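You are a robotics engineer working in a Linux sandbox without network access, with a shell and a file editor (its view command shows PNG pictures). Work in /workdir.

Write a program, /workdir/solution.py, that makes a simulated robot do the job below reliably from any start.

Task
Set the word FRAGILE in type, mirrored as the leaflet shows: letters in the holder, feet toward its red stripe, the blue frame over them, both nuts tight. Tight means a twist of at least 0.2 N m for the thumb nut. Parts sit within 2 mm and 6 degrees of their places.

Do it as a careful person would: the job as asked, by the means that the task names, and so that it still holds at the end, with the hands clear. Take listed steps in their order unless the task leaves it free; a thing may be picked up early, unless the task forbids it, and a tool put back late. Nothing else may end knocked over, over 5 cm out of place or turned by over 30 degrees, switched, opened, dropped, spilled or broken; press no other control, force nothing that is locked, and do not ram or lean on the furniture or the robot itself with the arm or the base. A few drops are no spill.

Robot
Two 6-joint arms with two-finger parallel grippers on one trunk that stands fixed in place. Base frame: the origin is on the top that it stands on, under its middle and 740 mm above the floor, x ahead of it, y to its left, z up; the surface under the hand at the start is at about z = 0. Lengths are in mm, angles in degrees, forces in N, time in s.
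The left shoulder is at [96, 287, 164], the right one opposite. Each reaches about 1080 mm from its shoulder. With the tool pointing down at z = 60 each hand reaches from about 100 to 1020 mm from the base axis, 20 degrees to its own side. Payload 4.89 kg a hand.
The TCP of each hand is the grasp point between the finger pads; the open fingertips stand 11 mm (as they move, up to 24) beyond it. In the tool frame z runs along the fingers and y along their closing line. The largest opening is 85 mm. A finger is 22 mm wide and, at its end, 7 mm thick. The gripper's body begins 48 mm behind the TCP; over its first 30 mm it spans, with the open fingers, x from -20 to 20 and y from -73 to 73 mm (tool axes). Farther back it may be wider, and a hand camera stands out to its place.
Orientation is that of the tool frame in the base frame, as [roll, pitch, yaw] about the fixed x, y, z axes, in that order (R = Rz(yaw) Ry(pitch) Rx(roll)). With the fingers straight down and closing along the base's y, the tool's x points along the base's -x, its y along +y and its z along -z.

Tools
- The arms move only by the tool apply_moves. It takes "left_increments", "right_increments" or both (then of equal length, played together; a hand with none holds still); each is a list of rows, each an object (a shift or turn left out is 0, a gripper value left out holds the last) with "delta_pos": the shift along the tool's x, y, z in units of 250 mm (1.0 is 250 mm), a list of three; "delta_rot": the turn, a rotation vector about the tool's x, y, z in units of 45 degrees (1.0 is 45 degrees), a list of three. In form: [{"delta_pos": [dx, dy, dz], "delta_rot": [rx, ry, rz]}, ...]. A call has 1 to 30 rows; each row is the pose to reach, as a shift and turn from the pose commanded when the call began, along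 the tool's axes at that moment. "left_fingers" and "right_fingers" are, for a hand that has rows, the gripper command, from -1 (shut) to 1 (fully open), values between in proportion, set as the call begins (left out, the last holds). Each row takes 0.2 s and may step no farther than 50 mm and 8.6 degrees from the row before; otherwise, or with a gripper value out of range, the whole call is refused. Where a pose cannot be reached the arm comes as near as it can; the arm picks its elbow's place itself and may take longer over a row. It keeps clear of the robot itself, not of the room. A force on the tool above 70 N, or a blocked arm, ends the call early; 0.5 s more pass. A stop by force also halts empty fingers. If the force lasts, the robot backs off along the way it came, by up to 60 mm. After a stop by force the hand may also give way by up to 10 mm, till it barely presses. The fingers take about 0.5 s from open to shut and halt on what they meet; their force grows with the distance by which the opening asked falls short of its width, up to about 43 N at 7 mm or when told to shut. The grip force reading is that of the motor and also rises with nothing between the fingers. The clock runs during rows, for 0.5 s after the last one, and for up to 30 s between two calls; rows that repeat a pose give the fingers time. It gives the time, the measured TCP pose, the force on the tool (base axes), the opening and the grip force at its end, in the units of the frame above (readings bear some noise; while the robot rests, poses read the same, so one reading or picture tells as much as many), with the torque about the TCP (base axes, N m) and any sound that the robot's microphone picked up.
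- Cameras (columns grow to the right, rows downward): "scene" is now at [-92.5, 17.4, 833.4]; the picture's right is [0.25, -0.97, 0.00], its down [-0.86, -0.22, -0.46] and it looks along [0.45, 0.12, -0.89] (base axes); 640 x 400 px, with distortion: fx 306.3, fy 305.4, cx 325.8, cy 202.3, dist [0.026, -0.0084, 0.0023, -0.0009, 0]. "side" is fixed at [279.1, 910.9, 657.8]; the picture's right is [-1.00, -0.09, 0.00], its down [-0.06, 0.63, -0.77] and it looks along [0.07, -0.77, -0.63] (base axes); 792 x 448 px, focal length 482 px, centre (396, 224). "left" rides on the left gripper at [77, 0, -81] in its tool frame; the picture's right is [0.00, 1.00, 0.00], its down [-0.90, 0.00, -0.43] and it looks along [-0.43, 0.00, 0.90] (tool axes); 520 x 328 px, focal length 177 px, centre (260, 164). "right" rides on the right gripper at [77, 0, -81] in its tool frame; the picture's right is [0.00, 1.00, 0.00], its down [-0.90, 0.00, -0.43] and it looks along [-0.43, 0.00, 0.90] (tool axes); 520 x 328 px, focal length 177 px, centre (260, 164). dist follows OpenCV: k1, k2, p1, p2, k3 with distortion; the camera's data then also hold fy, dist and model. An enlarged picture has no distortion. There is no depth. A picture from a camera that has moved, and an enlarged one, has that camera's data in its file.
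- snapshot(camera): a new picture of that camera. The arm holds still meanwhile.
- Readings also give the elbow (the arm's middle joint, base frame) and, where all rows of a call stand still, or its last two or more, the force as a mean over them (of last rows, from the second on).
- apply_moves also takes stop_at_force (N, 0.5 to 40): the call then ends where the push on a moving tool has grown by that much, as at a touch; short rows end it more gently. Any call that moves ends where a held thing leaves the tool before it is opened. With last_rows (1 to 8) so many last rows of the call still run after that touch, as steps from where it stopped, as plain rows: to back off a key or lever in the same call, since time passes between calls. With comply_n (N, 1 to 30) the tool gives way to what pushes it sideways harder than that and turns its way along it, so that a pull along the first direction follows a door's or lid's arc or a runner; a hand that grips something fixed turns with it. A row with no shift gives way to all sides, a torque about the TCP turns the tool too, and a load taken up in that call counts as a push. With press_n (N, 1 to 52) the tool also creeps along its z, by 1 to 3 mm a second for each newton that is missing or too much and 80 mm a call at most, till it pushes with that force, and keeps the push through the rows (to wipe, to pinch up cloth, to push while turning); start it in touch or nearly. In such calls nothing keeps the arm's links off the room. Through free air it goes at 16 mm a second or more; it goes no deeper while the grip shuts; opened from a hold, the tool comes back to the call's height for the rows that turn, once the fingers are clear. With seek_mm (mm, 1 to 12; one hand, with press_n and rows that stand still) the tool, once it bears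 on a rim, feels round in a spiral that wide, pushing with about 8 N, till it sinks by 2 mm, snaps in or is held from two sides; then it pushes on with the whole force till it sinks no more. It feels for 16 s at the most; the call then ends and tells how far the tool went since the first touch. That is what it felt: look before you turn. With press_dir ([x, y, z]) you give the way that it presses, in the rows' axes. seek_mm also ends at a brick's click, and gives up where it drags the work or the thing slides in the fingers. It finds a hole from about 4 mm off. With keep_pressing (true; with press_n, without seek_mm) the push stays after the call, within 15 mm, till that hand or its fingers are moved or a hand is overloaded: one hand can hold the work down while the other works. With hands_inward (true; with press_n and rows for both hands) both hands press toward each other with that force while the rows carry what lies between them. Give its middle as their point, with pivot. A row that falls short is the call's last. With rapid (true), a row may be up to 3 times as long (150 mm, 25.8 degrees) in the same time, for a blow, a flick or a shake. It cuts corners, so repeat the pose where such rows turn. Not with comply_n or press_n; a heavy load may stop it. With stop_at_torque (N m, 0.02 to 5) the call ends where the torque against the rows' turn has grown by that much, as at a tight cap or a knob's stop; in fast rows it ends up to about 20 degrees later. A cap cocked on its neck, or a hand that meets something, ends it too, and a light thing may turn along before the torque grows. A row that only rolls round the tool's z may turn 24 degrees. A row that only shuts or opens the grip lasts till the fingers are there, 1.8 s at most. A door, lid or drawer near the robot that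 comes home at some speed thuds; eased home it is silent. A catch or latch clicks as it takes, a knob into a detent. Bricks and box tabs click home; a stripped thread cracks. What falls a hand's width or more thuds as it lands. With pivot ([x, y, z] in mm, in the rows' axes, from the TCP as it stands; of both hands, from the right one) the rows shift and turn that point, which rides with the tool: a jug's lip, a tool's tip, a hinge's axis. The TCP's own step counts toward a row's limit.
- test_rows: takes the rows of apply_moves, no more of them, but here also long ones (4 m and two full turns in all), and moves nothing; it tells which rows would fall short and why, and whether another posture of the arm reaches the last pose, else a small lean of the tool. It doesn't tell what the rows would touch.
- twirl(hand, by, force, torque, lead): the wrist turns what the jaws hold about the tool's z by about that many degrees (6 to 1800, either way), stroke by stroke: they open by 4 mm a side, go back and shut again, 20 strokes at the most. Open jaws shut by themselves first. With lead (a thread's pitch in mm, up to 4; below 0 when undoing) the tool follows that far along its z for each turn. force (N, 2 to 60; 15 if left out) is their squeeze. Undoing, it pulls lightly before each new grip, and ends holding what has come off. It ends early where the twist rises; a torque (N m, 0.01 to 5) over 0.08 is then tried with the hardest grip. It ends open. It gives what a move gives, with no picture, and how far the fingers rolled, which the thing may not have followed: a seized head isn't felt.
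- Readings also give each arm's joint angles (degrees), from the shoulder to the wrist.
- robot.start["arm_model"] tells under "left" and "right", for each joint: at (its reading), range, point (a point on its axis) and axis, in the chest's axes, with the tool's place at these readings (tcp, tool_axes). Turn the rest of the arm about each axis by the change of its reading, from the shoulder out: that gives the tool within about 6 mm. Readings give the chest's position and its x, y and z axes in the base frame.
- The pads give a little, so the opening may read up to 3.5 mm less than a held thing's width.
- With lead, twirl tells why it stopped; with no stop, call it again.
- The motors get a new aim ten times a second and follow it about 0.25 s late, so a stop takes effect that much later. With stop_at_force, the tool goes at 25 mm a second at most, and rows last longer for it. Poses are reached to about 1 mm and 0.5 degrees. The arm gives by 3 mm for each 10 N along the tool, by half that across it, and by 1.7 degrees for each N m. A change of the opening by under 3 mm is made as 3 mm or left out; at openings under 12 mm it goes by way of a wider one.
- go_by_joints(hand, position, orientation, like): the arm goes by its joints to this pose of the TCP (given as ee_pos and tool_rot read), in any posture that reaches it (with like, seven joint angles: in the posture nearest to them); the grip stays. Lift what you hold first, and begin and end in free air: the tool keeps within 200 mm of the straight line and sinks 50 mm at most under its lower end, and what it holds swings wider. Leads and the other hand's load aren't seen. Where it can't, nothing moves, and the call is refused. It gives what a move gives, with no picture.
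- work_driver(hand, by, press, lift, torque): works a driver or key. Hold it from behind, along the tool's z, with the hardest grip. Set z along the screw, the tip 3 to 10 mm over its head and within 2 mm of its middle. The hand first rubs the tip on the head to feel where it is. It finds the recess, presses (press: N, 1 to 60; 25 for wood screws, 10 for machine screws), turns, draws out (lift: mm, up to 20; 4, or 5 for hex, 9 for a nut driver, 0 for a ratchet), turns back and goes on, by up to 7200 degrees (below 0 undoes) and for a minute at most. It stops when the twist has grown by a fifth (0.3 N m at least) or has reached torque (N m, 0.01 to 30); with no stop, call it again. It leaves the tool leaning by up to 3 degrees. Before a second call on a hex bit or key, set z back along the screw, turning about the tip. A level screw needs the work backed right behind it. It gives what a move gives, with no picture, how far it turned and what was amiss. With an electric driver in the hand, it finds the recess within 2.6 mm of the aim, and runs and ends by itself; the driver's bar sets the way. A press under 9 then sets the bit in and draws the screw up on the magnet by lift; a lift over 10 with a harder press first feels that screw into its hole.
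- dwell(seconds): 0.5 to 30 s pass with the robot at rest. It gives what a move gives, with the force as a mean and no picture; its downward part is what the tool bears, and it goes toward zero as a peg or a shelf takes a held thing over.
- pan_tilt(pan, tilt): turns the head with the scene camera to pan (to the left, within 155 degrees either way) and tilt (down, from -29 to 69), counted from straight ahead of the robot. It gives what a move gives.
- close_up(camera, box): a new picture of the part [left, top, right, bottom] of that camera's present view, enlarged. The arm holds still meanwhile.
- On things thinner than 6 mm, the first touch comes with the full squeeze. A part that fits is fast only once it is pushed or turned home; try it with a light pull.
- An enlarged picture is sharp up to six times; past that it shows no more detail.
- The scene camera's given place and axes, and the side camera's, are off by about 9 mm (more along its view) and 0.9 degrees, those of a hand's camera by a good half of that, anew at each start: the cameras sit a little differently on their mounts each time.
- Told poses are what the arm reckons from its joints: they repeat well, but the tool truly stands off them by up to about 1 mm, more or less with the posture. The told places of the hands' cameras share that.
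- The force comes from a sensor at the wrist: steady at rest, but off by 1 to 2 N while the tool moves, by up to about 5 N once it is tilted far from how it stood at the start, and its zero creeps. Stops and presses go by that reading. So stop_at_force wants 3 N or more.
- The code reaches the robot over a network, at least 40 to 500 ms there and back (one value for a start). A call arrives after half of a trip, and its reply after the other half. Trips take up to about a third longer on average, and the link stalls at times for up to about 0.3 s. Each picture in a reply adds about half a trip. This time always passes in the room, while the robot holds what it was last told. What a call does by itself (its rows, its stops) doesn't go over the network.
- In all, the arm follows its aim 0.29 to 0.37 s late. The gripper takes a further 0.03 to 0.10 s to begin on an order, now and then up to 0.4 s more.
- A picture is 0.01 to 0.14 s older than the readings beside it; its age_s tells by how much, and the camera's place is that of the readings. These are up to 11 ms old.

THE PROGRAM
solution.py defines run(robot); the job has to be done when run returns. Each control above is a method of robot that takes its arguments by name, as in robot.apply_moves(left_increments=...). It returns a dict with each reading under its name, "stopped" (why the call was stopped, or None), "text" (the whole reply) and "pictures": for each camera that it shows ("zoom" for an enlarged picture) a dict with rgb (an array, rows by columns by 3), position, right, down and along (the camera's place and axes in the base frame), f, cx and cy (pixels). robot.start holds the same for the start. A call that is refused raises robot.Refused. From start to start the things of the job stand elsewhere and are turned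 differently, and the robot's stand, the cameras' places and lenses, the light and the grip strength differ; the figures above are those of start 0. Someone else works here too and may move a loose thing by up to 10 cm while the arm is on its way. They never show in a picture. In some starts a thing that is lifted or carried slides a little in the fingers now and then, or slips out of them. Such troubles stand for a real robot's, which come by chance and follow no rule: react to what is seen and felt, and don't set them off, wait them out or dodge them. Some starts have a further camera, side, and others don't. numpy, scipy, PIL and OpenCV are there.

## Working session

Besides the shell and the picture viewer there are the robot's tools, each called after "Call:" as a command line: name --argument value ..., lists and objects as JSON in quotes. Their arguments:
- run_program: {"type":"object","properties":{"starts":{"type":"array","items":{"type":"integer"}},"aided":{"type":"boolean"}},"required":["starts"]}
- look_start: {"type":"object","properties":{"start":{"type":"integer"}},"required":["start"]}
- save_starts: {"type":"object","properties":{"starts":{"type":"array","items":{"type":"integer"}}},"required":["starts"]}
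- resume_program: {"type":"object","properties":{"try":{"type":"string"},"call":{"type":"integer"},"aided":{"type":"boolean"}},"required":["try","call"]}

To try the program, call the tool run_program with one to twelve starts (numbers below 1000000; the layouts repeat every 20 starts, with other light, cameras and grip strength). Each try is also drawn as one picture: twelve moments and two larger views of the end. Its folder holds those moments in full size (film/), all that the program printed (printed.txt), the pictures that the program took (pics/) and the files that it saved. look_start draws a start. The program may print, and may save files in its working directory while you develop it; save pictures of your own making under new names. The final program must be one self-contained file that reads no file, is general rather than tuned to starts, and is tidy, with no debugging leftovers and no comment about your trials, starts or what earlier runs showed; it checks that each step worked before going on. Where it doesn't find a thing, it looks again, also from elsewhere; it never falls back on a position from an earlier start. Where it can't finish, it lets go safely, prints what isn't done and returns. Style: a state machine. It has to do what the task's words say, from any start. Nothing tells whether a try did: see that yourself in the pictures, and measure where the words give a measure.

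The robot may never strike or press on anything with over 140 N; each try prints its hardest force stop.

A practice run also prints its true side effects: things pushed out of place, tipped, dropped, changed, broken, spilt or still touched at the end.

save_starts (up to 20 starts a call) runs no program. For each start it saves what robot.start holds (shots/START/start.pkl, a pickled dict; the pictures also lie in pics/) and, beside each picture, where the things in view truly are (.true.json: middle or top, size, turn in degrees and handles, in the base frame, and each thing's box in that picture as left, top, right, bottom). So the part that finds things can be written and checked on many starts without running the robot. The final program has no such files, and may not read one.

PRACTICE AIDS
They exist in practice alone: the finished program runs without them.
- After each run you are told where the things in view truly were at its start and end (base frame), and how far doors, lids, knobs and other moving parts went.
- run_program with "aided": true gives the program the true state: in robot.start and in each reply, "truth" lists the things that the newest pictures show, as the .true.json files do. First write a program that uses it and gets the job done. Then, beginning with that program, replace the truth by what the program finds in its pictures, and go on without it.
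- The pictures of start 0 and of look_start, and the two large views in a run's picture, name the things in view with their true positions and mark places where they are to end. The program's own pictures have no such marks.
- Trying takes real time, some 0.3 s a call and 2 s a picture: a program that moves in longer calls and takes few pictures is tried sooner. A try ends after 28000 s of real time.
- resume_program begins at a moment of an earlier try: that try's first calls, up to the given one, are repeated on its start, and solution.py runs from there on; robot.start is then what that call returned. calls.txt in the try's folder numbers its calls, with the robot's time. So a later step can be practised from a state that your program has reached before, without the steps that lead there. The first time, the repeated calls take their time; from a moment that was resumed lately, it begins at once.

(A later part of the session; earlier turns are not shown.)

```bash
cd /workdir; cat dev/parts/00_head.py dev/parts/10_poses.py dev/parts/40_bench.py
```

```text
"""Sets FRAGILE in the type holder, lays the frame over it and tightens both thumb nuts.

Lengths are in mm, angles in degrees, and poses are 4 x 4 matrices in the base frame.
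"""
import copy
import itertools
from dataclasses import dataclass, replace
from enum import Enum

import cv2
import numpy as np
from scipy import ndimage
from scipy.spatial import ConvexHull
from scipy.spatial.transform import Rotation

WORD = 'FRAGILE'
X, Y, Z = np.eye(3)
inv = np.linalg.inv


class Setback(Exception):
    """A step didn't work."""


# ---------------------------------------------------------------- poses

def length(v):
    return np.linalg.norm(v, axis=-1)


def unit(v):
    return v / np.maximum(length(v), 1e-12)[..., None]


def cross(a, b):
    return np.array([a[1] * b[2] - a[2] * b[1], a[2] * b[0] - a[0] * b[2], a[0] * b[1] - a[1] * b[0]])


def shift(x=0.0, y=0.0, z=0.0):
    pose = np.eye(4)
    pose[:3, 3] = x, y, z
    return pose


def twist(step):
    """The pose of a shift (first three values) and a rotation vector (last three)."""
    pose = shift(*step[:3])
    pose[:3, :3] = cv2.Rodrigues(np.radians(step[3:]))[0]
    return pose


def untwist(pose):
    return np.r_[pose[:3, 3], Rotation.from_matrix(pose[:3, :3]).as_rotvec(degrees=True)]


def turn(axis, degrees):
    return twist(np.r_[0, 0, 0, axis * float(degrees)])


def axes(x, z, origin):
    """The pose with this z axis and an x axis as near as may be to the one given."""
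    y = unit(cross(z, x))
    pose = shift(*origin)
    pose[:3, :3] = np.column_stack([cross(y, z), y, z])
    return pose


def moved(pose, points):
    return np.asarray(points) @ pose[:3, :3].T + pose[:3, 3]


def gap(a, b):
    """Distance and angle between two poses."""
    step = inv(a) @ b
    return length(step[:3, 3]), np.degrees(np.arccos(np.clip((np.trace(step) - 2) / 2, -1, 1)))


def angle(a, b):
    return np.degrees(np.arccos(np.clip(a @ b, -1, 1)))


def level(degrees):
    return np.array([np.cos(np.radians(degrees)), np.sin(np.radians(degrees)), 0.0])


def levelled(pose):
    """The pose laid flat on the table."""
    return axes(pose[:3, 0], Z, pose[:3, 3] * (1, 1, 0))


def raised(pose, height):
    """The pose, lifted to this height if it is lower."""
    return shift(z=max(0.0, height - pose[2, 3])) @ pose


# ---------------------------------------------------------------- what lies where

NUTS, SPARES = ('first nut', 'second nut'), set(GLYPHS) - set(WORD)
STEPS = WORD, ['frame'], NUTS
PLACES = {name: shift((3 - k) * PITCH, 0, FLOOR) for k, name in enumerate(WORD)}
PLACES['frame'] = shift(z=PAD_TOP)
PLACES.update({label: shift(s * STUD_PLACE, 0, FRAME_TOP) for label, s in zip(NUTS, (1, -1))})
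SYMMETRY = {'I': (0, 180), 'frame': (0, 180), 'nut': range(0, 360, 30)}
LEAFLET = [(x, y, z) for x, z in ((0, 0), (173, 266)) for y in (-210, 210)]
RISER_HEIGHT = 18.0
HOLDER_SPREAD = (2.5, 2.5, 1, 0.2, 0.2, 1)


def kind_of(label):
    return label.split()[-1]


def seats(label):
    """The poses, in the holder's frame, in which a part is right in its place."""
    return [PLACES[label] @ turn(Z, way) for way in SYMMETRY.get(kind_of(label), (0,))]


class Bench:
    """What is known of the things on the table."""

    def __init__(self):
        self.holder = self.leaflet = self.risers = None
        self.assembly = SHAPES['holder']    # the holder with all that is fitted to it
        self.fitted = {}                    # poses in the holder's frame, by the labels of their places
        self.tight = set()
        self.loose = []
        self.unclear = []                   # spots where something may lie
        self.refuted = []                   # spots where a close look didn't bear out what was seen from afar
        self.bare = self.boards = None      # spots of bare table, and of the boards on it

    @property
    def wanted(self):
        """The empty places of the step that is next."""
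        steps = ([label for label in step if label not in self.fitted] for step in STEPS)
        return next(filter(None, steps), [])

    def labels(self, part):
        return [label for label in self.wanted if kind_of(label) == part.kind]

    def needs(self, part):
        if part.kind == 'letter':
            return set(self.wanted) & set(WORD) and SPARES <= {other.kind for other in self.loose}
        return self.labels(part)

    def record(self, label, pose):
        """Notes a part as fitted near this pose in the holder's frame, or with None as missing."""
        if pose is not None:
            play = (0, 0, 8 * (label not in self.tight)) if label in NUTS else (0.7, 0.7, 0)
            place = PLACES[label][:3, 3]
            pose = axes(pose[:3, 0], Z, np.clip(pose[:3, 3], place - np.multiply(play, (1, 1, 0)), place + play))
        self.fitted = {key: value for key, value in {**self.fitted, label: pose}.items() if value is not None}
        self.tight &= set(self.fitted)
        solids = [solid for key, value in self.fitted.items() for solid in SHAPES[kind_of(key)].placed(value)]
        self.assembly = Shape(SHAPES['holder'].solids + solids, 3.0)

    def screens(self, but=None):
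        return [(SHAPES[kind_of(label)], self.holder @ pose) for label, pose in self.fitted.items() if label != but]

    def small_parts(self):
        """The letters and nuts that are known, as shapes with their poses."""
        parts = self.screens() + [(SHAPES[part.kind], part.pose) for part in self.loose]
        return [(shape, pose) for shape, pose in parts if shape is not SHAPES['frame']]

    def taken(self):
        return [moved(pose, shape.middle) for shape, pose in self.small_parts()]

    def replace(self, old, new):
        self.loose = [part for part in self.loose if part is not old] + ([new] if new else [])

    def ground(self, point):
        """About how high a part would rest there."""
        x, y, _ = np.abs(moved(inv(self.holder), point))
        return (FRAME_TOP if 'frame' in self.fitted else 17) if x < 140 and y < 30 else BOARD_HEIGHT / 2

    def on_boards(self, points):
        """Whether any of the points lies where a board is."""
        low = points[points[:, 2] < BOARD_HEIGHT + 0.5, None, :2]
        return (length(low - self.boards[:, :2]) < 4).any()

    def blocks(self, floor, without=None, assembly=True, doubt=6.0):
        """Everything on the table as blocks for a Room, over a floor of this height."""
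        slope = self.leaflet @ turn(Y, -57) @ shift(160, 0, -100)
        blocks = [(shift(z=floor - 500), (3000, 3000, 500), 0),
                  (shift(-40, 0, 300), (20, 0, 500), 50),                    # the mast of the robot's head
                  (slope, (160, 210, 100), doubt),                           # the leaflet
                  (slope @ shift(y=860), (160, 250, 100), doubt + 15),       # that of the next bench
                  (self.leaflet @ shift(750), (500, 3000, 3000), doubt)]     # the wall behind them
        if self.risers is not None:
            blocks += [(self.risers @ shift(s * 93), (14, 34, RISER_HEIGHT), 0) for s in (-1, 1)]
        if assembly and self.holder is not None:
            blocks += self.assembly.boxes(self.holder, 1)
        return blocks + [box for part in self.loose if part is not without for box in SHAPES[part.kind].boxes(part.pose, 1)]

    def find_leaflet(self, overview):
        """Gives the part of the table that the leaflet hides."""
        score, self.leaflet = overview.leaflet()
        if score < 0.3:
            raise Setback("the leaflet wasn't found")
        return overview.covered(moved(self.leaflet, LEAFLET), 6)

    def sight_holder(self, overview):
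        """The holder's pose as the overview shows it, perhaps end for end."""
        hidden = self.find_leaflet(overview)
        mask = overview.blue if 'frame' in self.fitted else overview.pale
        guesses = [levelled(overview.bar(mask & ~hidden, 140, 30, self.assembly.middle[2])[1])]
        guesses += [] if self.holder is None else [self.holder]
        return max((locate(self.assembly, guess, overview.view_of(guess[:3, 3]), 12, (-3, -1.5, 0, 1.5, 3),
                           (5, 5, 10, 0.01, 0.01, 2)) for guess in guesses), key=lambda found: found.share).pose

    def holder_near(self, pose, view, screens=()):
        return best_fit([fit(self.assembly, pose, [view], HOLDER_SPREAD, screens=screens),
                         locate(self.assembly, pose, view, 6, (-1, 0, 1), HOLDER_SPREAD, screens)])

    def holder_around(self, pose, view, screens=()):
        return locate(self.assembly, pose, view, 50, range(-6, 7, 2), HOLDER_SPREAD, screens)

    def find_holder(self, pose, view, screens=()):
        """The fit of the holder, with all that is fitted to it, to a close view, or None."""
        found = self.holder_near(pose, view, screens)
        if found.share < 0.6:
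            wider = self.holder_around(pose, view, screens)
            found = wider if wider.share > found.share + 0.08 else found
        return found if found.share > 0.38 else None

    def agree_on_holder(self, pose, views):
        """A fit to each view, all of them at one place: the holder's slots also match when it is a slot off."""
        guesses = [pose] + [levelled(self.holder_around(pose, view).pose) for view in views]
        return max(([self.holder_near(guess, view) for view in views] for guess in guesses),
                   key=lambda fits: sum(found.share for found in fits))

    def find_stud(self, label, holder, view, screens):
        """Where a nut's stud stands in a view. The frame has play on it and so is no good guide."""
        place = holder @ PLACES[label]
        place = shift(*view.onto(place[:3, 3], PLACES[label][2, 3])) @ levelled(shift(*-place[:3, 3]) @ place)
        found = fit(SHAPES['stud'], place, [view], (2, 2) + FIXED[2:], screens=screens)
        return found.pose if found.share > 0.55 else place

    def list_parts(self, overview):
        """Finds the loose parts, the spots that stay unclear and the bare table."""
        hidden, self.loose, self.unclear = self.find_leaflet(overview), [], []
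        large = overview.covered(moved(self.holder, self.assembly.corners), 2)
        score, pose = overview.bar(overview.blue & ~hidden, 136, 24, RISER_HEIGHT + 4)
        if 'frame' not in self.fitted and score > 0.3:
            self.loose.append(Sighting('frame', shift(z=RISER_HEIGHT) @ pose, 0, 0))
            self.risers = pose if self.risers is None else self.risers
            large |= overview.covered(moved(self.loose[0].pose, SHAPES['frame'].corners), 3)
        self.collect(overview, hidden | large)
        if len(self.taken()) < len(GLYPHS) + len(NUTS):
            self.collect(overview, hidden)
        spots = grid(range(160, 600, 20), range(-300, 420, 20)).reshape(-1, 3)
        bare = ndimage.uniform_filter(np.float32(overview.table), int(64 / overview.STEP))
        self.bare = spots[bare[overview.cell(spots)] > 0.98]
        wood = overview.opened(overview.warm & ~self.hidden_by_parts(overview), 8)
        self.boards = overview.POINTS[::2, ::2][wood[::2, ::2]]

    def hidden_by_parts(self, overview):
        """The part of the table that the known letters and nuts hide."""
        return np.any([overview.covered(moved(pose, shape.corners), 3) for shape, pose in self.small_parts()], 0)

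    def collect(self, overview, hidden):
        """Adds the small parts that the overview shows beside those known."""
        tried = list(self.unclear)
        while len(tried) < 40:
            for point in overview.candidates(hidden | self.hidden_by_parts(overview)):
                view = overview.view_of(point)
                spot = view.onto(point, self.ground(view.onto(point, 30)) + 17) - 17 * Z
                behind, aside, _ = moved(inv(self.leaflet), spot)
                if all(length(spot - old) > 12 for old in tried) and (behind < 0 or abs(aside) > 215):
                    break
            else:
                return
            tried.append(spot)
            part = recognise(view, spot, 26, self.taken())
            if part and all(length(part.middle - old) > 12 for old in self.refuted):
                self.loose.append(part)
            else:
                self.unclear.append(spot)

    def seated(self, label, views, read=True):
        """The pose of a part in the holder's frame if the views show it in its place, else None.

        A letter's face must not read wrong; with `read` it has to be legible as well.
        """
        kind = kind_of(label)
        shape, place = SHAPES[kind], self.holder @ PLACES[label]
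        starts = [place @ shift(z=z) @ turn(Z, way) for z in (0, 3, 6) for way in (0, 15)] if kind == 'nut' else [place]
        screens = self.screens(but=label) + [(SHAPES['holder'], self.holder)]
        spread = (1.5, 1.5, 1.2, 0.7, 0.7, 8 if kind == 'nut' else 2)
        found = best_fit(fit(shape, start, views, spread, screens=screens) for start in starts)
        if kind in WORD:
            faces = filter(None, (read_face(found.pose, view) for view in views))
            score, _, name, facing = max(faces, key=lambda face: face[0], default=(0, 0, None, None))
            if (read or score > 0.7) and (name != kind or gap(facing, found.pose)[1] > 90):
                return None
        ends = shape.middle + np.outer((-1, 1), X) * (100 if kind == 'frame' else 0)
        offset = np.abs(moved(inv(place) @ found.pose, ends) - ends).max(0)
        placed = all(offset < (2, 2, {'nut': 8, 'frame': 4}.get(kind, 2.5))) and angle(found.pose[:3, 2], Z) < 5
        return inv(self.holder) @ found.pose if found.share > 0.47 and placed else None
```

```bash
cd /workdir; cat dev/parts/60_plan.py; cat dev/tail_dbg.py; cat dev/mk.sh
```

```text
# ---------------------------------------------------------------- choosing a grip

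STANDOFF = 75.0    # how far back along the fingers an approach begins
HOVER = 68.0       # the height at which a part's underside is carried
CLUTTER = 44.0     # the height of the loose parts
SLACK = 15.0       # how much wider than a part the fingers open
STAGE = 10.0       # the cost of a stop on the table
TILTS = {1: [0], 2: [-90, 90], 3: [180]}    # how a part is set down when it has so many stops before it


@dataclass(eq=False)
class Faces:
    """Two opposite faces by which a part can be held."""
    across: np.ndarray
    width: float
    half: float      # half their breadth
    bottom: float
    top: float
    middle: tuple    # the point between them at which they are taken
    depth: float     # how far the fingertips reach past that
    lowest: float    # the height that fingers coming from above stay over
    least: float     # the area that a pad has to cover
    final: bool      # whether the part can be fitted by them

    def covered(self, grip, bottom, top):
        """The area under a pad, between two heights."""
        points = grid(np.arange(0.5 - self.half, self.half), np.arange(bottom + 0.5, top))
        points = points[..., :1] * cross(Z, self.across) + points[..., 1:2] * Z + (*self.middle[:2], 0)
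        x, _, z = moved(inv(grip), points).T
        return np.sum(np.abs(x) < np.minimum(11, 8 + finger_reach(self.width) - z), where=z < finger_reach(self.width))


def faces_of(part):
    if part.kind == 'frame':
        return [Faces(Y, width, 30, 0, FRAME_HEIGHT, (x, y, 4), 2.5, 0, 90, x == y == 0)
                for x in (0, -35, 35) for y, width in ((0, 47.8), (-18.7, 10.4), (18.7, 10.4))]
    if part.kind != 'nut':
        return [Faces(Y, 24.8, 10.3, 9.5, 31, (0, 0, 23), 9, 10, 130, True),
                Faces(X, 20.6, 12.4, 0, 31, (0, 0, 22), 9, 2, 130, False)]
    up = part.pose[2, :3]
    ways = [unit(cross(up, Z))] if 8 < angle(up, Z) < 172 else [level(way) for way in range(15, 180, 30)]
    return [Faces(way, 25.1, 3.5, 4, NUT_HEIGHT, (0, 0, 8.5), 5.5, 1.5, 30, True) for way in ways]


@dataclass(eq=False)
class Plan:
    arm: Arm
    part: Sighting
    faces: Faces
    grip: np.ndarray           # the tool's pose in the part's frame
    cost: float
    goal: np.ndarray = None    # where the part is to go
    label: str = None          # its place in the holder, or None if it is set down for a new grip

    @property
    def grasp(self):
        return self.part.pose @ self.grip

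    @property
    def standoff(self):
        return self.grasp @ shift(z=-STANDOFF)

    def over(self, pose):
        """The tool's pose that holds the part over this pose of it, at carrying height."""
        lowest = moved(pose, SHAPES[self.part.kind].corners)[:, 2].min()
        return shift(z=max(HOVER - lowest, 20)) @ pose @ self.grip

    def balls(self):
        """The hand with the part in it."""
        points = moved(inv(self.grip), SHAPES[self.part.kind].points[::7])
        return np.vstack([hand_balls(self.faces.width), np.c_[points, np.ones(len(points))]])


class Planner:
    def __init__(self, bench, arms):
        self.bench, self.arms = bench, arms
        self.failures = []    # arm, tool pose and added cost of grips that didn't work

    def room(self, arm, floor, **choice):
        blocks = self.bench.blocks(floor, **choice)
        for other in self.arms:
            blocks.append((shift(*other.shoulder) @ shift(z=-80), (0, 0, 80), 80))
            if other is not arm:
                blocks += [(shift(*ball[:3]), (0, 0, 0), ball[3]) for ball in np.vstack(other.link_balls(other.parking))]
        return Room(blocks)

    def switch(self, arm):
        """The cost of going over to this arm."""
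        return 1.5 * (arm.parked and not all(other.parked for other in self.arms))

    def effort(self, arm, pose, start=None):
        """The cost of a pose, counting the way there and earlier failures near it."""
        strain = arm.strain(pose)
        if np.isfinite(strain):
            strain += sum(cost for other, old, cost in self.failures if other is arm and max(gap(old, pose)) < 9)
            strain += abs(arm.roll(pose) - arm.roll(arm.aim if start is None else start)) / 250
        return strain + (self.switch(arm) if start is None else 0)

    def grips(self, part, floor, leans):
        """Grips as (faces, pose, cost) whose fingertips stay above the floor."""
        up = part.pose[2, :3]
        for faces, lean in itertools.product(faces_of(part), leans):
            along = turn(faces.across, lean)[:3, :3] @ -Z
            rise = up - faces.across * (up @ faces.across)
            if angle(-along, up) > 66:
                continue
            grip = axes(cross(faces.across, along), along,
                        faces.middle + (faces.depth - finger_reach(faces.width)) * along)
            tips = np.vstack([hand_balls(faces.width + slack)[:36, :3] for slack in (0, SLACK)])
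            if abs(lean) < 90:
                grip = shift(z=max(0, faces.lowest - moved(grip, tips)[:, 2].min())) @ grip
            grip = shift(*rise / (rise @ up) * max(0, floor - moved(part.pose @ grip, tips)[:, 2].min())) @ grip
            area = faces.covered(grip, faces.bottom, faces.top)
            if area < faces.least or (faces.bottom > 8 and faces.covered(grip, -1, faces.bottom - 0.5)):
                continue
            if not self.bench.on_boards(moved(part.pose @ grip, tips)):
                for way in (0, 180):
                    yield faces, grip @ turn(Z, way), 2 * faces.least / area + length(faces.middle[:2]) / 30

    def picks(self, part, floor, leans):
        """Plans, as yet without a goal, by which an arm gets a part off the table; the best first."""
        plans = []
        rooms = [self.room(arm, floor - 2.1, without=part) for arm in self.arms]
        for (faces, grip, cost), (arm, room) in itertools.product(self.grips(part, floor, leans), zip(self.arms, rooms)):
            plan, hand = Plan(arm, part, faces, grip, cost), hand_balls(faces.width + SLACK)
            plan.cost += self.effort(arm, plan.grasp) + arm.strain(plan.standoff) / 2
            if np.isfinite(plan.cost):
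                clearance = min(room.clearance(arm.balls(plan.grasp @ shift(z=-back), hand))
                                for back in (0, 12, 25, 45, STANDOFF))
                plans += [plan] * int(clearance >= 2)
        return sorted(plans, key=lambda plan: plan.cost)

    def into_holder(self, part, floor):
        """The best plan that takes a part straight to its place, or None."""
        plans = []
        for plan in self.picks(part, floor, [0]):
            if not plan.faces.final:
                continue
            arm, hand = plan.arm, hand_balls(plan.faces.width + SLACK)
            room = self.room(arm, 0, without=part, assembly=False)
            for label in self.bench.labels(part):
                for goal in (self.bench.holder @ seat for seat in seats(label)):
                    pose = goal @ plan.grip
                    cost = plan.cost + self.effort(arm, pose, plan.grasp) + length((goal - part.pose)[:3, 3]) / 500
                    if cost < min([other.cost for other in plans], default=np.inf) and room.clearance(
                            arm.balls(pose, hand)) > 3:
                        plans.append(replace(plan, cost=cost, goal=goal, label=label))
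        return plans[-1] if plans else None

    def free_spots(self, part):
        """Spots on the bare table with room all round, near the part and apart from each other."""
        bases = [(shift(*arm.shoulder[:2]), (0, 0, 100), 170) for arm in self.arms]
        room, spots = Room(self.bench.blocks(-200, without=part) + bases), []
        ranked = [(max(0, 75 - room.clearance(np.array([[*spot[:2], 20, 0]]))), spot) for spot in self.bench.bare]
        for crowding, spot in sorted(ranked, key=lambda item: 8 * item[0] + length(item[1] - part.middle)):
            if crowding < 35 and all(length(spot - other) > 55 for other in spots):
                spots.append(spot)
        return spots[:10]

    def set_downs(self, plan, attitude, spots):
        """The plan with each of its best goals off the holder, in this attitude."""
        arm, shape, plans = plan.arm, SHAPES[plan.part.kind], []
        if angle((attitude @ plan.grip)[:3, 2], -Z) > 66:
            return
        goals = [(rank / 6, resting(shape, turn(Z, yaw) @ attitude, spot))
                 for rank, spot in enumerate(spots) for yaw in range(0, 360, 30)]
        if plan.part.kind == 'frame':
            goals += [(-1, self.bench.risers @ shift(z=RISER_HEIGHT) @ turn(Z, way)) for way in (0, 180)]
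        for cost, goal in goals:
            cost += plan.cost + self.effort(arm, goal @ plan.grip, plan.grasp)
            plans += [replace(plan, cost=cost, goal=goal)] * int(np.isfinite(cost))
        room, hand = self.room(arm, -1.5, without=plan.part), hand_balls(plan.faces.width + SLACK)
        body = np.c_[shape.points[::5], np.zeros(len(shape.points[::5]))]
        for plan in sorted(plans, key=lambda plan: plan.cost)[:40]:
            balls = [arm.balls(plan.goal @ plan.grip @ shift(z=-back), hand) for back in (0, 25, 50)]
            balls.append(np.c_[moved(plan.goal, body[:, :3]) + 3 * Z, body[:, 3]])
            if room.clearance(np.vstack(balls)) > 2:
                yield plan

    def by_stages(self, part, floor, stages):
        """The best plan that sets a part down from where it gets to its place with fewer stages, or None."""
        spots, plans = self.free_spots(part), []
        for plan in self.picks(part, floor, [0] if part.kind == 'frame' else range(-165, 181, 15)):
            attitudes = [turn(plan.faces.across, way) for way in TILTS[stages]]
            if len(plans) < 16:
                plans += [option for attitude in attitudes
                          for option in itertools.islice(self.set_downs(plan, attitude, spots), 2)]
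        for plan in sorted(plans, key=lambda plan: plan.cost):
            staged = replace(part, pose=plan.goal)
            self.bench.replace(part, staged)
            onward = (part.kind == 'letter' and stages == 1) or self.plan(staged, stages - 1)
            self.bench.replace(staged, part)
            if onward:
                return replace(plan, cost=plan.cost + STAGE * stages)
        return None

    def plan(self, part, stages):
        """A plan that needs this many stops off the holder, or None. The fingertips stay high if they can."""
        if stages > 1 and part.kind == 'frame':
            return None
        lowest = moved(part.pose, SHAPES[part.kind].corners)[:, 2].min()
        for floor in (BOARD_HEIGHT + 1, 1.5)[:1 + (lowest < 3)]:
            plan = self.by_stages(part, floor, stages) if stages else self.into_holder(part, floor)
            if plan:
                return plan
        return None

    def best(self, parts):
        plans = []
        for stages in range(len(TILTS) + 1):
            plans += filter(None, (self.plan(part, stages) for part in parts))
            if any(plan.cost < STAGE * (stages + 1) + 2 for plan in plans):
                break
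        return min(plans, key=lambda plan: plan.cost, default=None)




# ======== development logging (not part of the final file)
import pickle as _pk, time as _time, builtins as _bi, traceback as _tb
np.set_printoptions(suppress=True)
_LOG = open('log.txt', 'w'); _J = [None]; _REC = []
def _t(): return _J[0].link.reading.get('time_s', 0) if _J[0] else 0
def log(*a): _LOG.write(f'{_t():7.1f} ' + ' '.join(map(str, a)) + '\n'); _LOG.flush()
def print(*a): log('##', *a); _bi.print(f'{_t():.0f}', *[str(x)[:150] for x in a])
def _p(T): return np.r_[T[:3, 3].round(1), round(np.degrees(np.arctan2(T[1, 0], T[0, 0])), 1), round(angle(T[:3, 2], Z), 1)].tolist()
_N = [0]; _TR = [None]
class _R:
    def __init__(s, r): s.r = r
    def __getattr__(s, n):
        f = getattr(s.r, n)
        if n not in ('close_up', 'test_rows', 'apply_moves', 'twirl'): return f
        def g(**k):
            r = f(**k)
            if n == 'close_up': _TR[0] = r.get('truth')
            if n == 'test_rows' and 'every row is in reach' not in r['text']: log('   test_rows', len(list(k.values())[0]), r['text'][:260].replace('\n', ' '))
            if r.get('sound') or 'sound' in r['text']: log('   sound', r.get('sound') or r['text'][r['text'].index('sound'):][:100])
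            return r
        return g
_ST = [None]; DROPS = []
def run(robot):
    _RNG[0] = np.random.default_rng(int(abs(robot.start['left_ee_pos'][0]) * 10))
    if FLIP[0] and _RNG[0].random() < 0.5: FLIP[0] = 0; DROPS.append("letter")
    Job(_R(robot)).run()
_vi = View.__init__
def _vinit(self, rgb, told, focal, centre, camera):
    _vi(self, rgb, told, focal, centre, camera); _N[0] += 1; self.n = _N[0]
    _pk.dump(dict(rgb=cv2.imencode('.png', rgb)[1], told=told, focal=focal, centre=centre, name=camera.name, mount=camera.mount, error=camera.error,
                  opening=_J[0].link.reading.get(camera.name + '_width'), truth=_TR[0]), open(f'v{self.n:03d}.pkl', 'wb'))
View.__init__ = _vinit
def _wrap(cls, name, show):
    f = getattr(cls, name) if cls else globals()[name]
    def g(*a, **k):
        t = _time.process_time(); r = f(*a, **k)
        try: s = show(r, *a, **k)
        except Exception as e: s = 'LOGERR ' + repr(e)
        if s is not None: log('  ', name, s, f'[{_time.process_time() - t:.1f}s]')
        return r
    setattr(cls, name, g) if cls else globals().__setitem__(name, g)
def _s(x): return x and f'{x.kind} {_p(x.pose)} sh {x.share:.2f} ev {x.evidence:.0f}'
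_wrap(None, 'recognise', lambda r, v, spot, *a: f'v{v.n} {spot.round()} -> {_s(r)}')
_wrap(None, 'refit', lambda r, p, vs, *a: f'{[v.n for v in vs]} {p.kind} {_p(p.pose)} -> {_s(r)}')
_wrap(None, 'calibrate', lambda r, v, o: f'v{v.n} {r:.2f} {untwist(v.camera.error).round(2)}')
_wrap(Bench, 'seated', lambda r, b, l, vs, **k: f'{l} {[v.n for v in vs]} {r is not None and _p(r)} sh {_BF[0].share:.2f}')
_wrap(Planner, 'best', lambda r, *a: r and f'{r.part.kind} {r.arm.name} {r.label} cost {r.cost:.1f} w {r.faces.width} grasp {_p(r.grasp)} goal {_p(r.goal)}')
_wrap(Job, 'travel', lambda r, j, arm, pose, *a, **k: f'{arm.name} {_p(pose)} {r}')
_wrap(Job, 'holder_views', lambda r, j, p: f'{[v.n for v in r]} {_p(j.bench.holder)}')
_wrap(Job, 'see_held', lambda r, j, v: f'v{v.n} {r is not None and _p(r)} sh {_IF[0].share:.2f} slid {(moved(inv(j.plan.grip), SHAPES[j.plan.part.kind].middle) - moved(inv(j.gripped), SHAPES[j.plan.part.kind].middle)).round(1)} {untwist(inv(j.plan.grip) @ j.gripped)[4]:.1f}d')
_wrap(Arm, 'feel', lambda r, a, p, *x: f'{r} to {_p(p)} at {_p(a.pose)} F {a.force}')
_wrap(Arm, 'resting_torque', lambda r, a, n: f'{r:.3f} w {a.opening} roll {a.roll(a.pose):.0f}')
_wrap(Bench, 'find_holder', lambda r, b, p, v, *a: f'v{v.n} {r and (_p(r.pose), round(float(r.share), 2))}')
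_wrap(Arm, 'set_fingers', lambda r, a, o: f'{o} -> {a.opening}')
_wrap(Link, 'call', lambda r, l, c, **k: (f'{c} {r} ' + (' '.join(x for x in l.reading['text'].splitlines() if x.startswith(('fingers r', 'strokes'))) if c == 'twirl' else '')) if r or c == 'twirl' else None)
_LF = [None]; _fit = fit
def fit(*a, **k):
    _LF[0] = _fit(*a, **k); return _LF[0]
_BF = [None]; _IF = [None]; _bf = best_fit; _inf = in_fingers
def best_fit(x):
    _BF[0] = _bf(x); return _BF[0]
def in_fingers(*a):
    _IF[0] = _inf(*a); return _IF[0]
_ins = Job.insert
def _insert(j):
    n = j.attempts; z = (j.arm.aim @ j.descent)[2, 3]; r = _ins(j)
    if j.attempts > n: print('retry', j.label)
    return r
Job.insert = _insert
_RNG = [None]; FLIP = [0]; QUICK = [0]
_carry = Job.carry
def _c(j):
    p, a = j.plan, j.arm
    k = 'letter' if p.part.kind in WORD else p.part.kind
    if k in DROPS and p.label and (k != 'letter' or _RNG[0].random() < 0.3):
        DROPS.remove(k); a.go(p.over(p.part.pose), 20)
        legs = next(a.routes(a.aim, p.over(p.goal), j.planner.room(a, CLUTTER), p.balls()))
        poses = [q for leg in legs for q in a.path(leg[0], leg[0]) + leg]
        n = int(_RNG[0].uniform(0.3, 1.1) * len(poses))
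        a.follow([poses[:n + 1]]); a.set_fingers(a.opening + 15); a.set_fingers(0)
        raise Setback(f'practice drop of {p.part.kind} at {_p(a.pose)}')
    return _carry(j)
Job.carry = _c
_choose, _into, _STEPS = Job.choose, Planner.into_holder, STEPS
def _ch(j):
    global STEPS
    nuts = [x for x in j.bench.loose if x.kind == 'nut']
    if FLIP[0] and nuts and not any(x.pose[2, 2] < -0.9 for x in nuts) and FLIP[0] < 7:
        FLIP[0] += 1; STEPS = (NUTS,); TILTS[1] = [180]
        Planner.into_holder = lambda s, part, floor: part.pose[2, 2] < -0.9 and Plan(s.arms[0], part, None, np.eye(4), 0, part.pose)
    else:
        FLIP[0] = 0; STEPS = _STEPS; TILTS[1] = [0]; Planner.into_holder = _into
    return _choose(j)
Job.choose = _ch
_rd = Job.run_down
def _r(j):
    if not QUICK[0]: return _rd(j)
    if j.arm.aim[2, 3] < 80: j.let_go(1)
    j.bench.tight.add(j.label); return State.CHOOSE
Job.run_down = _r
_wrap(Bench, 'find_stud', lambda r, b, l, h, v, s: f'v{v.n} {_p(r)} off {(r - h @ PLACES[l])[:3, 3].round(1)} sh {_LF[0].share:.2f}')
_wrap(Bench, 'agree_on_holder', lambda r, b, p, vs: f'{[(_p(x.pose), round(float(x.share), 2)) for x in r]}')
def _state(name):
    f = getattr(Job, name)
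    def g(self):
        _J[0] = self; _ST[0] = name; log(name.upper(), self.label or '')
        b = self.bench
        _REC.append((name, _N[0], dict(holder=b.holder, leaflet=b.leaflet, risers=b.risers, fitted=b.fitted, bare=b.bare, boards=b.boards if name == 'choose' and _REC[-1][0] == 'take_stock' else None, tight=set(b.tight),
                                       loose=[(x.kind, x.pose) for x in b.loose]), self.plan and self.plan.grip, self.label))
        _pk.dump(_REC, open('states.pkl', 'wb'))
        if name == STOP_AT and len(b.fitted) >= STOP_FITTED: return State.DONE
        return f(self)
    setattr(Job, name, g)
STOP_AT, STOP_FITTED = None, 0
for _st in State:
    if _st is not State.DONE: _state(_st.name.lower())
#!/bin/bash
# mk.sh [extra python lines]: builds solution.py with the debug tail;  mk.sh final: clean file
cd /workdir/dev
if [ "$1" = final ]; then cat parts/*.py > ../solution.py; else { cat parts/*.py tail_dbg.py; echo "$1"; } > ../solution.py; fi
python -m pyflakes ../solution.py 2>/dev/null; python -c "import ast;ast.parse(open('/workdir/solution.py').read())"; wc -l ../solution.py
```

```bash
cd /workdir; cat dev/parts/33_recognise.py dev/parts/32_match.py
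```

```text
# ---------------------------------------------------------------- telling the small parts

LOOSE, FLAT = (4, 4, 2.5, 5, 5, 5), (4, 4, 0.6, 0.2, 0.2, 5)
INK = (1, 0, -0.7)
FACE_POINTS = grid(np.arange(-9, 9.1, 0.5), np.arange(-11, 11.1, 0.5), PLATE_TOP)


@dataclass(eq=False)
class Sighting:
    kind: str    # a key of SHAPES; 'letter' is one whose face can't be read
    pose: np.ndarray
    share: float
    evidence: float
    inspected: bool = False    # by a hand camera

    @property
    def middle(self):
        return moved(self.pose, SHAPES[self.kind].middle)


def resting(shape, pose, spot):
    """A shape in this attitude with its middle over a spot and its lowest corner level with it."""
    return shift(*(spot - moved(pose, shape.middle))[:2], spot[2] - moved(pose, shape.corners)[:, 2].min()) @ pose


def tilted(pose, pivot, most, step):
    """The pose, and the poses that come of tilting it every way about a point."""
    span = np.arange(-most, most + 1, step)
    return [shift(*pivot) @ twist(np.r_[0, 0, 0, x, y, 0]) @ shift(*-pivot) @ pose
            for x in span for y in span if np.hypot(x, y) <= most + 0.3 * step]


def lustre(tones):
    """High on the bronze of a letter's face, low on its black stroke."""
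    return np.float32(tones @ INK)


def face_matches(view, spot, reach):
    """Letters standing near a spot whose faces match the view, as (score, name, pose), the best first."""
    scale, half, height, matches = 1.25, 24, 34.5, {}
    span = np.arange(-reach - half / scale, reach + half / scale, 1 / scale)
    for yaw in range(0, 360, 10):
        place = shift(*spot) @ turn(Z, yaw)
        seen = lustre(view.sample(moved(place, grid(span, span, height))))
        sight = moved(inv(place), view.eye) - height * Z

        def drawn(outlines, bottom, top):
            canvas = np.zeros((8 * half + 4,) * 2, np.float32)
            for outline in outlines:
                spots = np.vstack([outline + (height - z) * sight[:2] / sight[2] for z in (bottom, top)])
                cv2.fillConvexPoly(canvas, cv2.convexHull(np.int32(4 * (spots[:, ::-1] * scale + half) + 2)), 1)
            return cv2.resize(canvas, (2 * half + 1,) * 2, interpolation=cv2.INTER_AREA)

        body = np.maximum(drawn([oblong(-9, 9, -11, 11)], 20, PLATE_TOP), drawn([oblong(-8, 8, -10, 10)], 34, 36))
        mean, square = (cv2.matchTemplate(power, body, cv2.TM_CCORR) / body.sum() for power in (seen, seen * seen))
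        deviation = np.sqrt(np.maximum(square - mean * mean, 0.005))
        for name, strokes in GLYPHS.items():
            face = drawn(strokes, PLATE_TOP, LETTER_HEIGHT)
            darker = mean - cv2.matchTemplate(seen, face, cv2.TM_CCORR) / face.sum()
            scores = darker / deviation / np.sqrt(body.sum() / face.sum() - 1)
            i, j = np.unravel_index(scores.argmax(), scores.shape)
            if scores[i, j] > matches.get((name, yaw // 90), (-1,))[0]:
                matches[name, yaw // 90] = float(scores[i, j]), name, place @ shift(span[i + half], span[j + half])
    return sorted(matches.values(), key=lambda match: -match[0])


def read_face(pose, view):
    """The letter on the face of a piece of type as (score, lead over the next best, name, pose), or None."""
    eye, points = moved(inv(pose), view.eye), FACE_POINTS.reshape(-1, 3)
    if angle(unit(eye - PLATE_TOP * Z), Z) > 62 or view.shows(moved(pose, points)).mean() < 0.95:
        return None
    seen = lustre(view.sample(moved(pose, FACE_POINTS))).ravel()
    readings = []
    for name, way in itertools.product(GLYPHS, (0, 180)):
        if name != 'I' or not way:
            stuff = SHAPES[name].strike(moved(turn(Z, way), eye), moved(turn(Z, way), points))[1]
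            face = cv2.GaussianBlur(np.float32(stuff != BLACK).reshape(FACE_POINTS.shape[:2]), (0, 0), 1)
            readings.append((np.corrcoef(face.ravel(), seen)[0, 1], name, pose @ turn(Z, way)))
    (score, name, pose), (second, _, _) = sorted(readings, key=lambda reading: -reading[0])[:2]
    return score, score - second, name, pose


def tint(sighting, view):
    """Warmth and yellowness of the metal of a part, as the view shows it."""
    shape, eye = SHAPES[sighting.kind], moved(inv(sighting.pose), view.eye)
    points = shape.middle + 0.8 * (shape.points - shape.middle)
    points = moved(sighting.pose, points[shape.strike(eye, points)[1] != BLACK])
    red, green, blue = view.sample(points[None])[0].T
    return np.median(red - blue), np.percentile(green - blue, 30)


def flattened(shape, pose, eye):
    """Poses in which a part would rest flat on the table or a board and look much the same from the eye."""
    up = max((side * axis for axis in pose[:3, :3].T for side in (-1, 1)), key=lambda axis: axis[2])
    if angle(up, Z) > 28:
        return []
    corners = moved(pose, shape.corners)
    top = moved(pose, shape.middle) + up * np.ptp(corners @ up) / 2
    pose = shift(*top) @ turn(unit(cross(up, Z)), angle(up, Z)) @ shift(*-top) @ pose
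    lowest = moved(pose, shape.corners)[:, 2].min()
    return [shift(*(eye - top) * (height - lowest) / (eye - top)[2]) @ pose
            for height in (0, BOARD_HEIGHT) if abs(height - lowest) < 12]


def examine(kind, pose, views):
    """Fits a part to the views, taking it to rest flat unless it fits clearly better at a tilt."""
    shape, reaches = SHAPES[kind], (2, 1.5, 1, 0.7)
    free = fit(shape, pose, views, LOOSE, reaches)
    free.evidence = 0.92 * free.evidence - 3
    fits = [free] + [fit(shape, flat, views, FLAT, reaches) for flat in flattened(shape, free.pose, views[-1].eye)]
    best = max(fits, key=lambda found: found.evidence)
    return Sighting(kind, best.pose, best.share, best.evidence)


def best_of(sightings, count=1):
    return sorted(filter(None, sightings), key=lambda sighting: -sighting.evidence)[:count]


def retilted(sighting, patch, pivot):
    """The best fit of a part among all tilts about one of its points."""
    poses = patch.slide(SHAPES[sighting.kind], tilted(sighting.pose, moved(sighting.pose, pivot), 20, 5), 2)
    return best_of([sighting] + [examine(sighting.kind, pose, [patch.view]) for pose in poses[:2]])[0]


def named(sighting, view):
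    """A sighting of a letter under the name that its face bears, or None if that can't be read."""
    score, lead, name, pose = read_face(sighting.pose, view) or (0, 0, None, None)
    if score < 0.75 or lead < 0.04:
        return None
    return sighting if name == sighting.kind and gap(pose, sighting.pose)[1] < 90 else examine(name, pose, [view])


def recognise(view, spot, reach, taken=()):
    """The letter or nut that rests within reach of a spot and apart from the places taken, or None."""
    patch = Patch(view, spot + 17 * Z, reach + 40, 2)

    def tried(guesses):
        sightings = [examine(kind, pose, [view]) for kind, pose in guesses]
        return [found for found in sightings if all(length((found.middle - place)[:2]) > 17 for place in taken)]

    def lying(kind, attitudes, count):
        poses = [resting(SHAPES[kind], attitude, spot) for attitude in attitudes]
        return tried((kind, pose) for pose in patch.slide(SHAPES[kind], poses, reach)[:count])

    standing = tried((name, pose) for score, name, pose in face_matches(view, spot, reach)[:8] if score > 0.5)
    letters = best_of(named(retilted(found, patch, LETTER_HEIGHT * Z), view) for found in best_of(standing))
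    if letters and letters[0].share > 0.62:
        return letters[0]
    attitudes = [turn(Z, 15), turn(X, 180), *tilted(np.eye(4), np.zeros(3), 45, 15)]
    nuts = lying('nut', attitudes + [turn(level(way), 90) for way in range(0, 360, 15)], 5)
    for found in best_of(found for found in nuts if found.evidence > 15 and found.share > (0.6 if tint(found, view)[1] > 0.6 else 0.8)):
        return found    # glare can take the colour out of a nut, so a close match does without it
    fallen = [found for attitude in (turn(Y, 90), turn(Y, 74), turn(Y, 106), turn(X, 101), turn(X, 180))
              for found in lying('letter', [turn(Z, yaw) @ attitude for yaw in range(0, 360, 10)], 3)]
    fallen = [retilted(found, patch, SHAPES['letter'].middle) for found in best_of(fallen, 2) if found.share > 0.45]
    letters += [named(found, view) or found for found in fallen if tint(found, view)[0] > 0.28]
    return next((found for found in best_of(letters) if found.share > 0.6 and found.evidence > 45), None)


def fit_part(kind, pose, views, spread, basis=np.eye(4)):
    """Fits a part; the frame goes by its colour first, so that it doesn't catch on the edges of other things."""
    if kind != 'frame':
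        return fit(SHAPES[kind], pose, views, spread, basis=basis)
    pose = fit(SHAPES[kind], pose, [view.bluish() for view in views], spread, (5, 4, 3, 2, 1.5, 1.5), basis).pose
    return fit(SHAPES[kind], pose, views, spread, (1.3, 1, 0.7, 0.7), basis)


def best_fit(fits):
    return max(fits, key=lambda found: found.share)


def find_frame(pose, view, reach):
    """The frame within reach of a pose: lying much as expected, or else at any height and tilt."""
    shape, spread = SHAPES['frame'], (5, 5, 6, 4, 4, 2)
    patch = Patch(view.bluish(), moved(pose, shape.middle), 160 + reach, 1.2)
    pose = patch.slide(shape, [pose @ turn(Z, way) for way in range(-8, 9, 2)], reach)[0]
    found = fit_part('frame', pose, [view], spread)
    if found.share > 0.65:
        return found
    flat = levelled(pose)[:3, :3]
    guesses = [axes(flat[:, 0], Z, view.onto(pose[:3, 3], height)) @ twist(np.r_[0, 0, 0, roll, pitch, 0])
               for height in range(4, 60, 13) for roll in range(-60, 61, 15) for pitch in (-10, 0, 10)]
    fits = [fit_part('frame', guess, [view], spread) for guess in patch.slide(shape, guesses, 12)[:10]]
    return best_fit(fit_part('frame', best.pose, [view], spread) for best in (found, best_fit(fits)))


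def refit(part, views, reach):
    """A part looked for anew within reach of its pose in the last view and fitted to all of them, or None."""
    shape, view = SHAPES[part.kind], views[-1]
    if part.kind == 'frame':
        pose = fit(shape, find_frame(part.pose, view, reach).pose, views, (3, 3, 3, 2, 1, 1)).pose
    else:
        pose = Patch(view, part.middle, reach + 40, 2).slide(shape, [part.pose], reach)[0]
        pose = examine(part.kind, pose, views).pose
        for height in (0, BOARD_HEIGHT):
            rise = height - moved(pose, shape.corners)[:, 2].min()
            if abs(rise) < 2.5:
                pose = shift(*(view.eye - part.middle) * rise / (view.eye - part.middle)[2]) @ pose
    found = fit(shape, pose, [view], (2, 2, 0.01, 0.01, 0.01, 1), (1.5, 1, 0.7))
    return replace(part, pose=found.pose, share=found.share, evidence=found.evidence) if found.share > 0.45 else None


def in_fingers(kind, grip, view):
    """Fits a part that was taken with this grip, though it may since have slid down or swung between the pads."""
    shape, tool = SHAPES[kind], view.tool
    drops = {'frame': (0, 4), 'nut': range(0, 9, 2)}.get(kind, range(0, 19, 2))
    firm, slack = (1.5, 0.25, 1.5, 0.4, 0.4, 0.4), (3, 0.4, 3, 0.5, 3, 0.5)
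    slid = best_fit(fit_part(kind, shift(z=-drop) @ tool @ inv(grip), [view], firm, tool) for drop in drops)
    if slid.share > (0.65 if kind == 'frame' else 0.84):
        return slid
    swings = [shift(z=-drop) @ tool @ shift(z=18) @ turn(Y, way) @ shift(z=-18) @ inv(grip)
              for drop in drops[::2] for way in (0, *np.outer((3, 7, *range(12, 85, 8)), (-1, 1)).flat)]
    patch = Patch(view, moved(slid.pose, shape.middle), np.ptp(shape.corners) / 2 + 40, 2)
    swung = best_fit(fit_part(kind, pose, [view], slack, tool) for pose in patch.slide(shape, swings, 12)[:6])
    return swung if swung.share > slid.share + 0.06 else slid


# ---------------------------------------------------------------- matching shapes to pictures

LEVEL = (5, 5, 0.01, 0.01, 0.01, 3)    # the spread of something that lies flat on the table
FIXED = (0.001,) * 6


def edge_offsets(view, points, steps, reach):
    """For edge points in the base frame: the picture's normals, the nearest good edge along them and its strength."""
    pixels = view.pixels(points)
    along = unit(view.pixels(points + 0.05 * steps) - pixels)
    normals = along[:, ::-1] * (1, -1)
    scale = view.focal / moved(inv(view.pose), points)[:, 2]
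    span = np.maximum(reach * scale, 1.5)
    offsets = np.arange(-np.ceil(span.max()) - 1, np.ceil(span.max()) + 1.1, 0.5)
    line = pixels[:, None] + normals[:, None] * offsets[:, None] - 0.5
    profile = sum(cv2.remap(view.tones, (line + side * along[:, None]).astype(np.float32), None, cv2.INTER_LINEAR,
                            borderMode=cv2.BORDER_REPLICATE) for side in (-1.5, 0, 1.5)) / 3
    slope = length(np.exp(profile[:, 2:]) - np.exp(profile[:, :-2]))
    before, here, after = slope[:, :-2], slope[:, 1:-1], slope[:, 2:]
    peaks = offsets[2:-2] + 0.25 * np.clip((before - after) / np.minimum(before - 2 * here + after, -1e-6), -1, 1)
    contrast = length(profile[:, 3:-1] - profile[:, 1:-3])
    strength = contrast ** 2 / (contrast ** 2 + 0.05 ** 2) * (here > before) * (here >= after)
    merit = strength * contrast ** 0.25 * np.exp(-0.5 * (peaks / (0.6 * span[:, None])) ** 2)
    rows, best = np.arange(len(points)), merit.argmax(1)
    offset = peaks[rows, best]
    return normals, pixels + normals * offset[:, None], offset / scale, strength[rows, best] * (np.abs(offset) < span)


@dataclass(eq=False)
class Fit:
    pose: np.ndarray
    share: float       # of the edges that should show, the share that does
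    evidence: float    # the length of edges that show, less a charge for those that don't


def fit(shape, pose, views, spread, reaches=(2.5, 1.5, 1.0, 0.7), basis=np.eye(4), camera=None, screens=()):
    """Moves a shape onto the edges in the views.

    `spread` is how far it may be off along and about the axes of `basis`. A camera, if given, is corrected as well.
    """
    pivot = np.array(basis)
    pivot[:3, 3] = moved(pose, shape.middle)
    start, state = pose, np.zeros(12)
    mounted = untwist(camera.error) if camera else np.zeros(6)
    stiffness = 1 / np.r_[spread, camera.spread if camera else [1e-4] * 6] ** 2
    state[6:], outlines = mounted, []
    for count, reach in enumerate(reaches):
        if count % 2 == 0:
            outlines = [(view, *shape.outline(pose, view, screens)) for view in views]
            outlines = [outline for outline in outlines if len(outline[1]) > 3]
        if not outlines:
            return Fit(pose, 0.0, 0.0)
        slopes, misses, weights = [], [], []
        for view, points, steps, weight in outlines:
            points, eye = moved(pose, points), view.pose
            normals, _, offset, strength = edge_offsets(view, points, steps @ pose[:3, :3].T, reach)
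            seen = moved(inv(eye), points)
            push = np.c_[normals, -(normals * seen[:, :2]).sum(1) / seen[:, 2]]
            local = push @ eye[:3, :3].T @ pivot[:3, :3]
            arm = (points - moved(pose, shape.middle)) @ pivot[:3, :3]
            slopes.append(np.c_[local, np.radians(np.cross(arm, local)), -push, -np.radians(np.cross(seen, push))])
            misses.append(offset)
            weights.append(weight * strength)
        slopes, misses, weights = np.vstack(slopes), np.concatenate(misses), np.concatenate(weights)
        step = np.zeros(12)
        for tolerance in (0.8, 0.5, 0.3, 0.3):
            trust = 2 * weights / (1 + ((misses - slopes @ step) / (tolerance * reach)) ** 2)
            step = np.linalg.solve(slopes.T * trust @ slopes + np.diag(stiffness),
                                   slopes.T * trust @ misses - stiffness * state)
        state += step
        pose = pivot @ twist(state[:6]) @ inv(pivot) @ start
        if camera:
            camera.error = twist(state[6:])
    shown = (weights * np.exp(-0.5 * ((misses - slopes @ step) / 0.45) ** 2)).sum()
    expected = sum(outline[3].sum() for outline in outlines)
    return Fit(pose, shown / expected, (shown - 0.35 * expected) / len(outlines))


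class Patch:
    """A view laid onto a level square, with maps of how clearly edges run there in each of twelve directions."""

    def __init__(self, view, centre, half, scale):
        self.view, self.centre, self.half, self.scale = view, centre, half, scale
        span = np.arange(-half, half, 1 / scale)
        points = grid(span, span) + centre
        self.tones = view.sample(points)
        dx, dy = np.gradient(cv2.GaussianBlur(self.tones, (0, 0), 0.8), axis=(0, 1))
        total = (dx * dx + dy * dy).sum(2)
        facing = ((dx * dx - dy * dy) + 2j * dx * dy).sum(2) / (total + 1e-9)
        clear = total / (total + 0.06 ** 2) * (view.margin(points) > 2)
        maps = [clear * np.maximum(-(facing * np.exp(-2j * np.pi * k / 12)).real, 0) ** 3 for k in range(12)]
        self.maps = [edges - 0.6 * cv2.blur(edges, (15, 15)) - 0.08 for edges in maps]

    def cells(self, points):
        return ((self.view.onto(points, self.centre[2]) - self.centre)[:, :2] + self.half) * self.scale

    def slide(self, shape, poses, reach, screens=()):
        """Slides a shape over the patch from each of the poses; gives the poses reached, the best first."""
        side = int(reach * self.scale)
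        maps = np.pad(np.array(self.maps, np.float32), ((0, 0), (side, side), (side, side)))
        windows = np.lib.stride_tricks.sliding_window_view(maps, (2 * side + 1,) * 2, (1, 2))
        results = []
        for pose in poses:
            points, steps, weights = shape.outline(pose, self.view, screens)
            cells = self.cells(moved(pose, points))
            along = self.cells(moved(pose, points + steps)) - cells
            ways = np.round(np.arctan2(along[:, 1], along[:, 0]) * 12 / np.pi).astype(int) % 12
            i, j = np.clip(np.round(cells).astype(int), 0, len(self.tones) - 1).T
            scores = np.tensordot(weights.astype(np.float32), windows[ways, i, j], 1)
            best = np.array(np.unravel_index(scores.argmax(), scores.shape))
            results.append((scores.max(), shift(*(best - side) / self.scale) @ pose))
        return [pose for _, pose in sorted(results, key=lambda result: -result[0])]


def locate(shape, pose, view, reach, turns=(0,), spread=(4, 4, 1, 0.3, 0.3, 2), screens=()):
    """Finds a long shape in one view within reach of a pose."""
    patch = Patch(view, moved(pose, shape.middle), 160 + reach, 1.2)
    for radius, ways in ((reach, turns), (4, (-1, -0.5, 0, 0.5, 1))):
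        pose = patch.slide(shape, [pose @ turn(Z, way) for way in ways], radius, screens)[0]
    return fit(shape, pose, [view], spread, (2, 1.5, 1, 0.7), screens=screens)


def calibrate(view, opening):
    """Finds how a hand camera truly sits from where it sees the finger pads; gives the share that matched."""
    camera, pads = view.camera, finger_pads(opening)
    view.told, view.screens, camera.error = camera.mount, [], np.eye(4)
    poses = [shift(z=z) @ turn(Z, roll) for z in range(-30, 31, 2) for roll in (-1, 0, 1)]
    results = []
    for pose in Patch(view, pads.middle, 100, 2).slide(pads, poses, 28)[:30]:
        camera.error = inv(pose @ camera.mount) @ camera.mount
        found = fit(pads, np.eye(4), [view], FIXED, (2.5, 2, 1.5, 1.5, 1, 1, 0.7, 0.5), camera=camera)
        results.append((found.share, camera.error))
    share, camera.error = max(results, key=lambda result: result[0])
    return share


def stripe_redness(pose, views):
    """How red the holder's side toward -y is, or None if no view shows that side."""
    points = moved(pose, grid(range(-80, 81, 8), [0]) + [0, -27, 6])
    tones = []
    for view in views:
        showing = (view.margin(points) > 3) & (unit(view.eye - points) @ -pose[:3, 1] > 0.12)
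        tones += list(view.sample(points)[showing])
    return np.median(np.array(tones) @ [1, -1, 0]) if len(tones) > 3 else None
```

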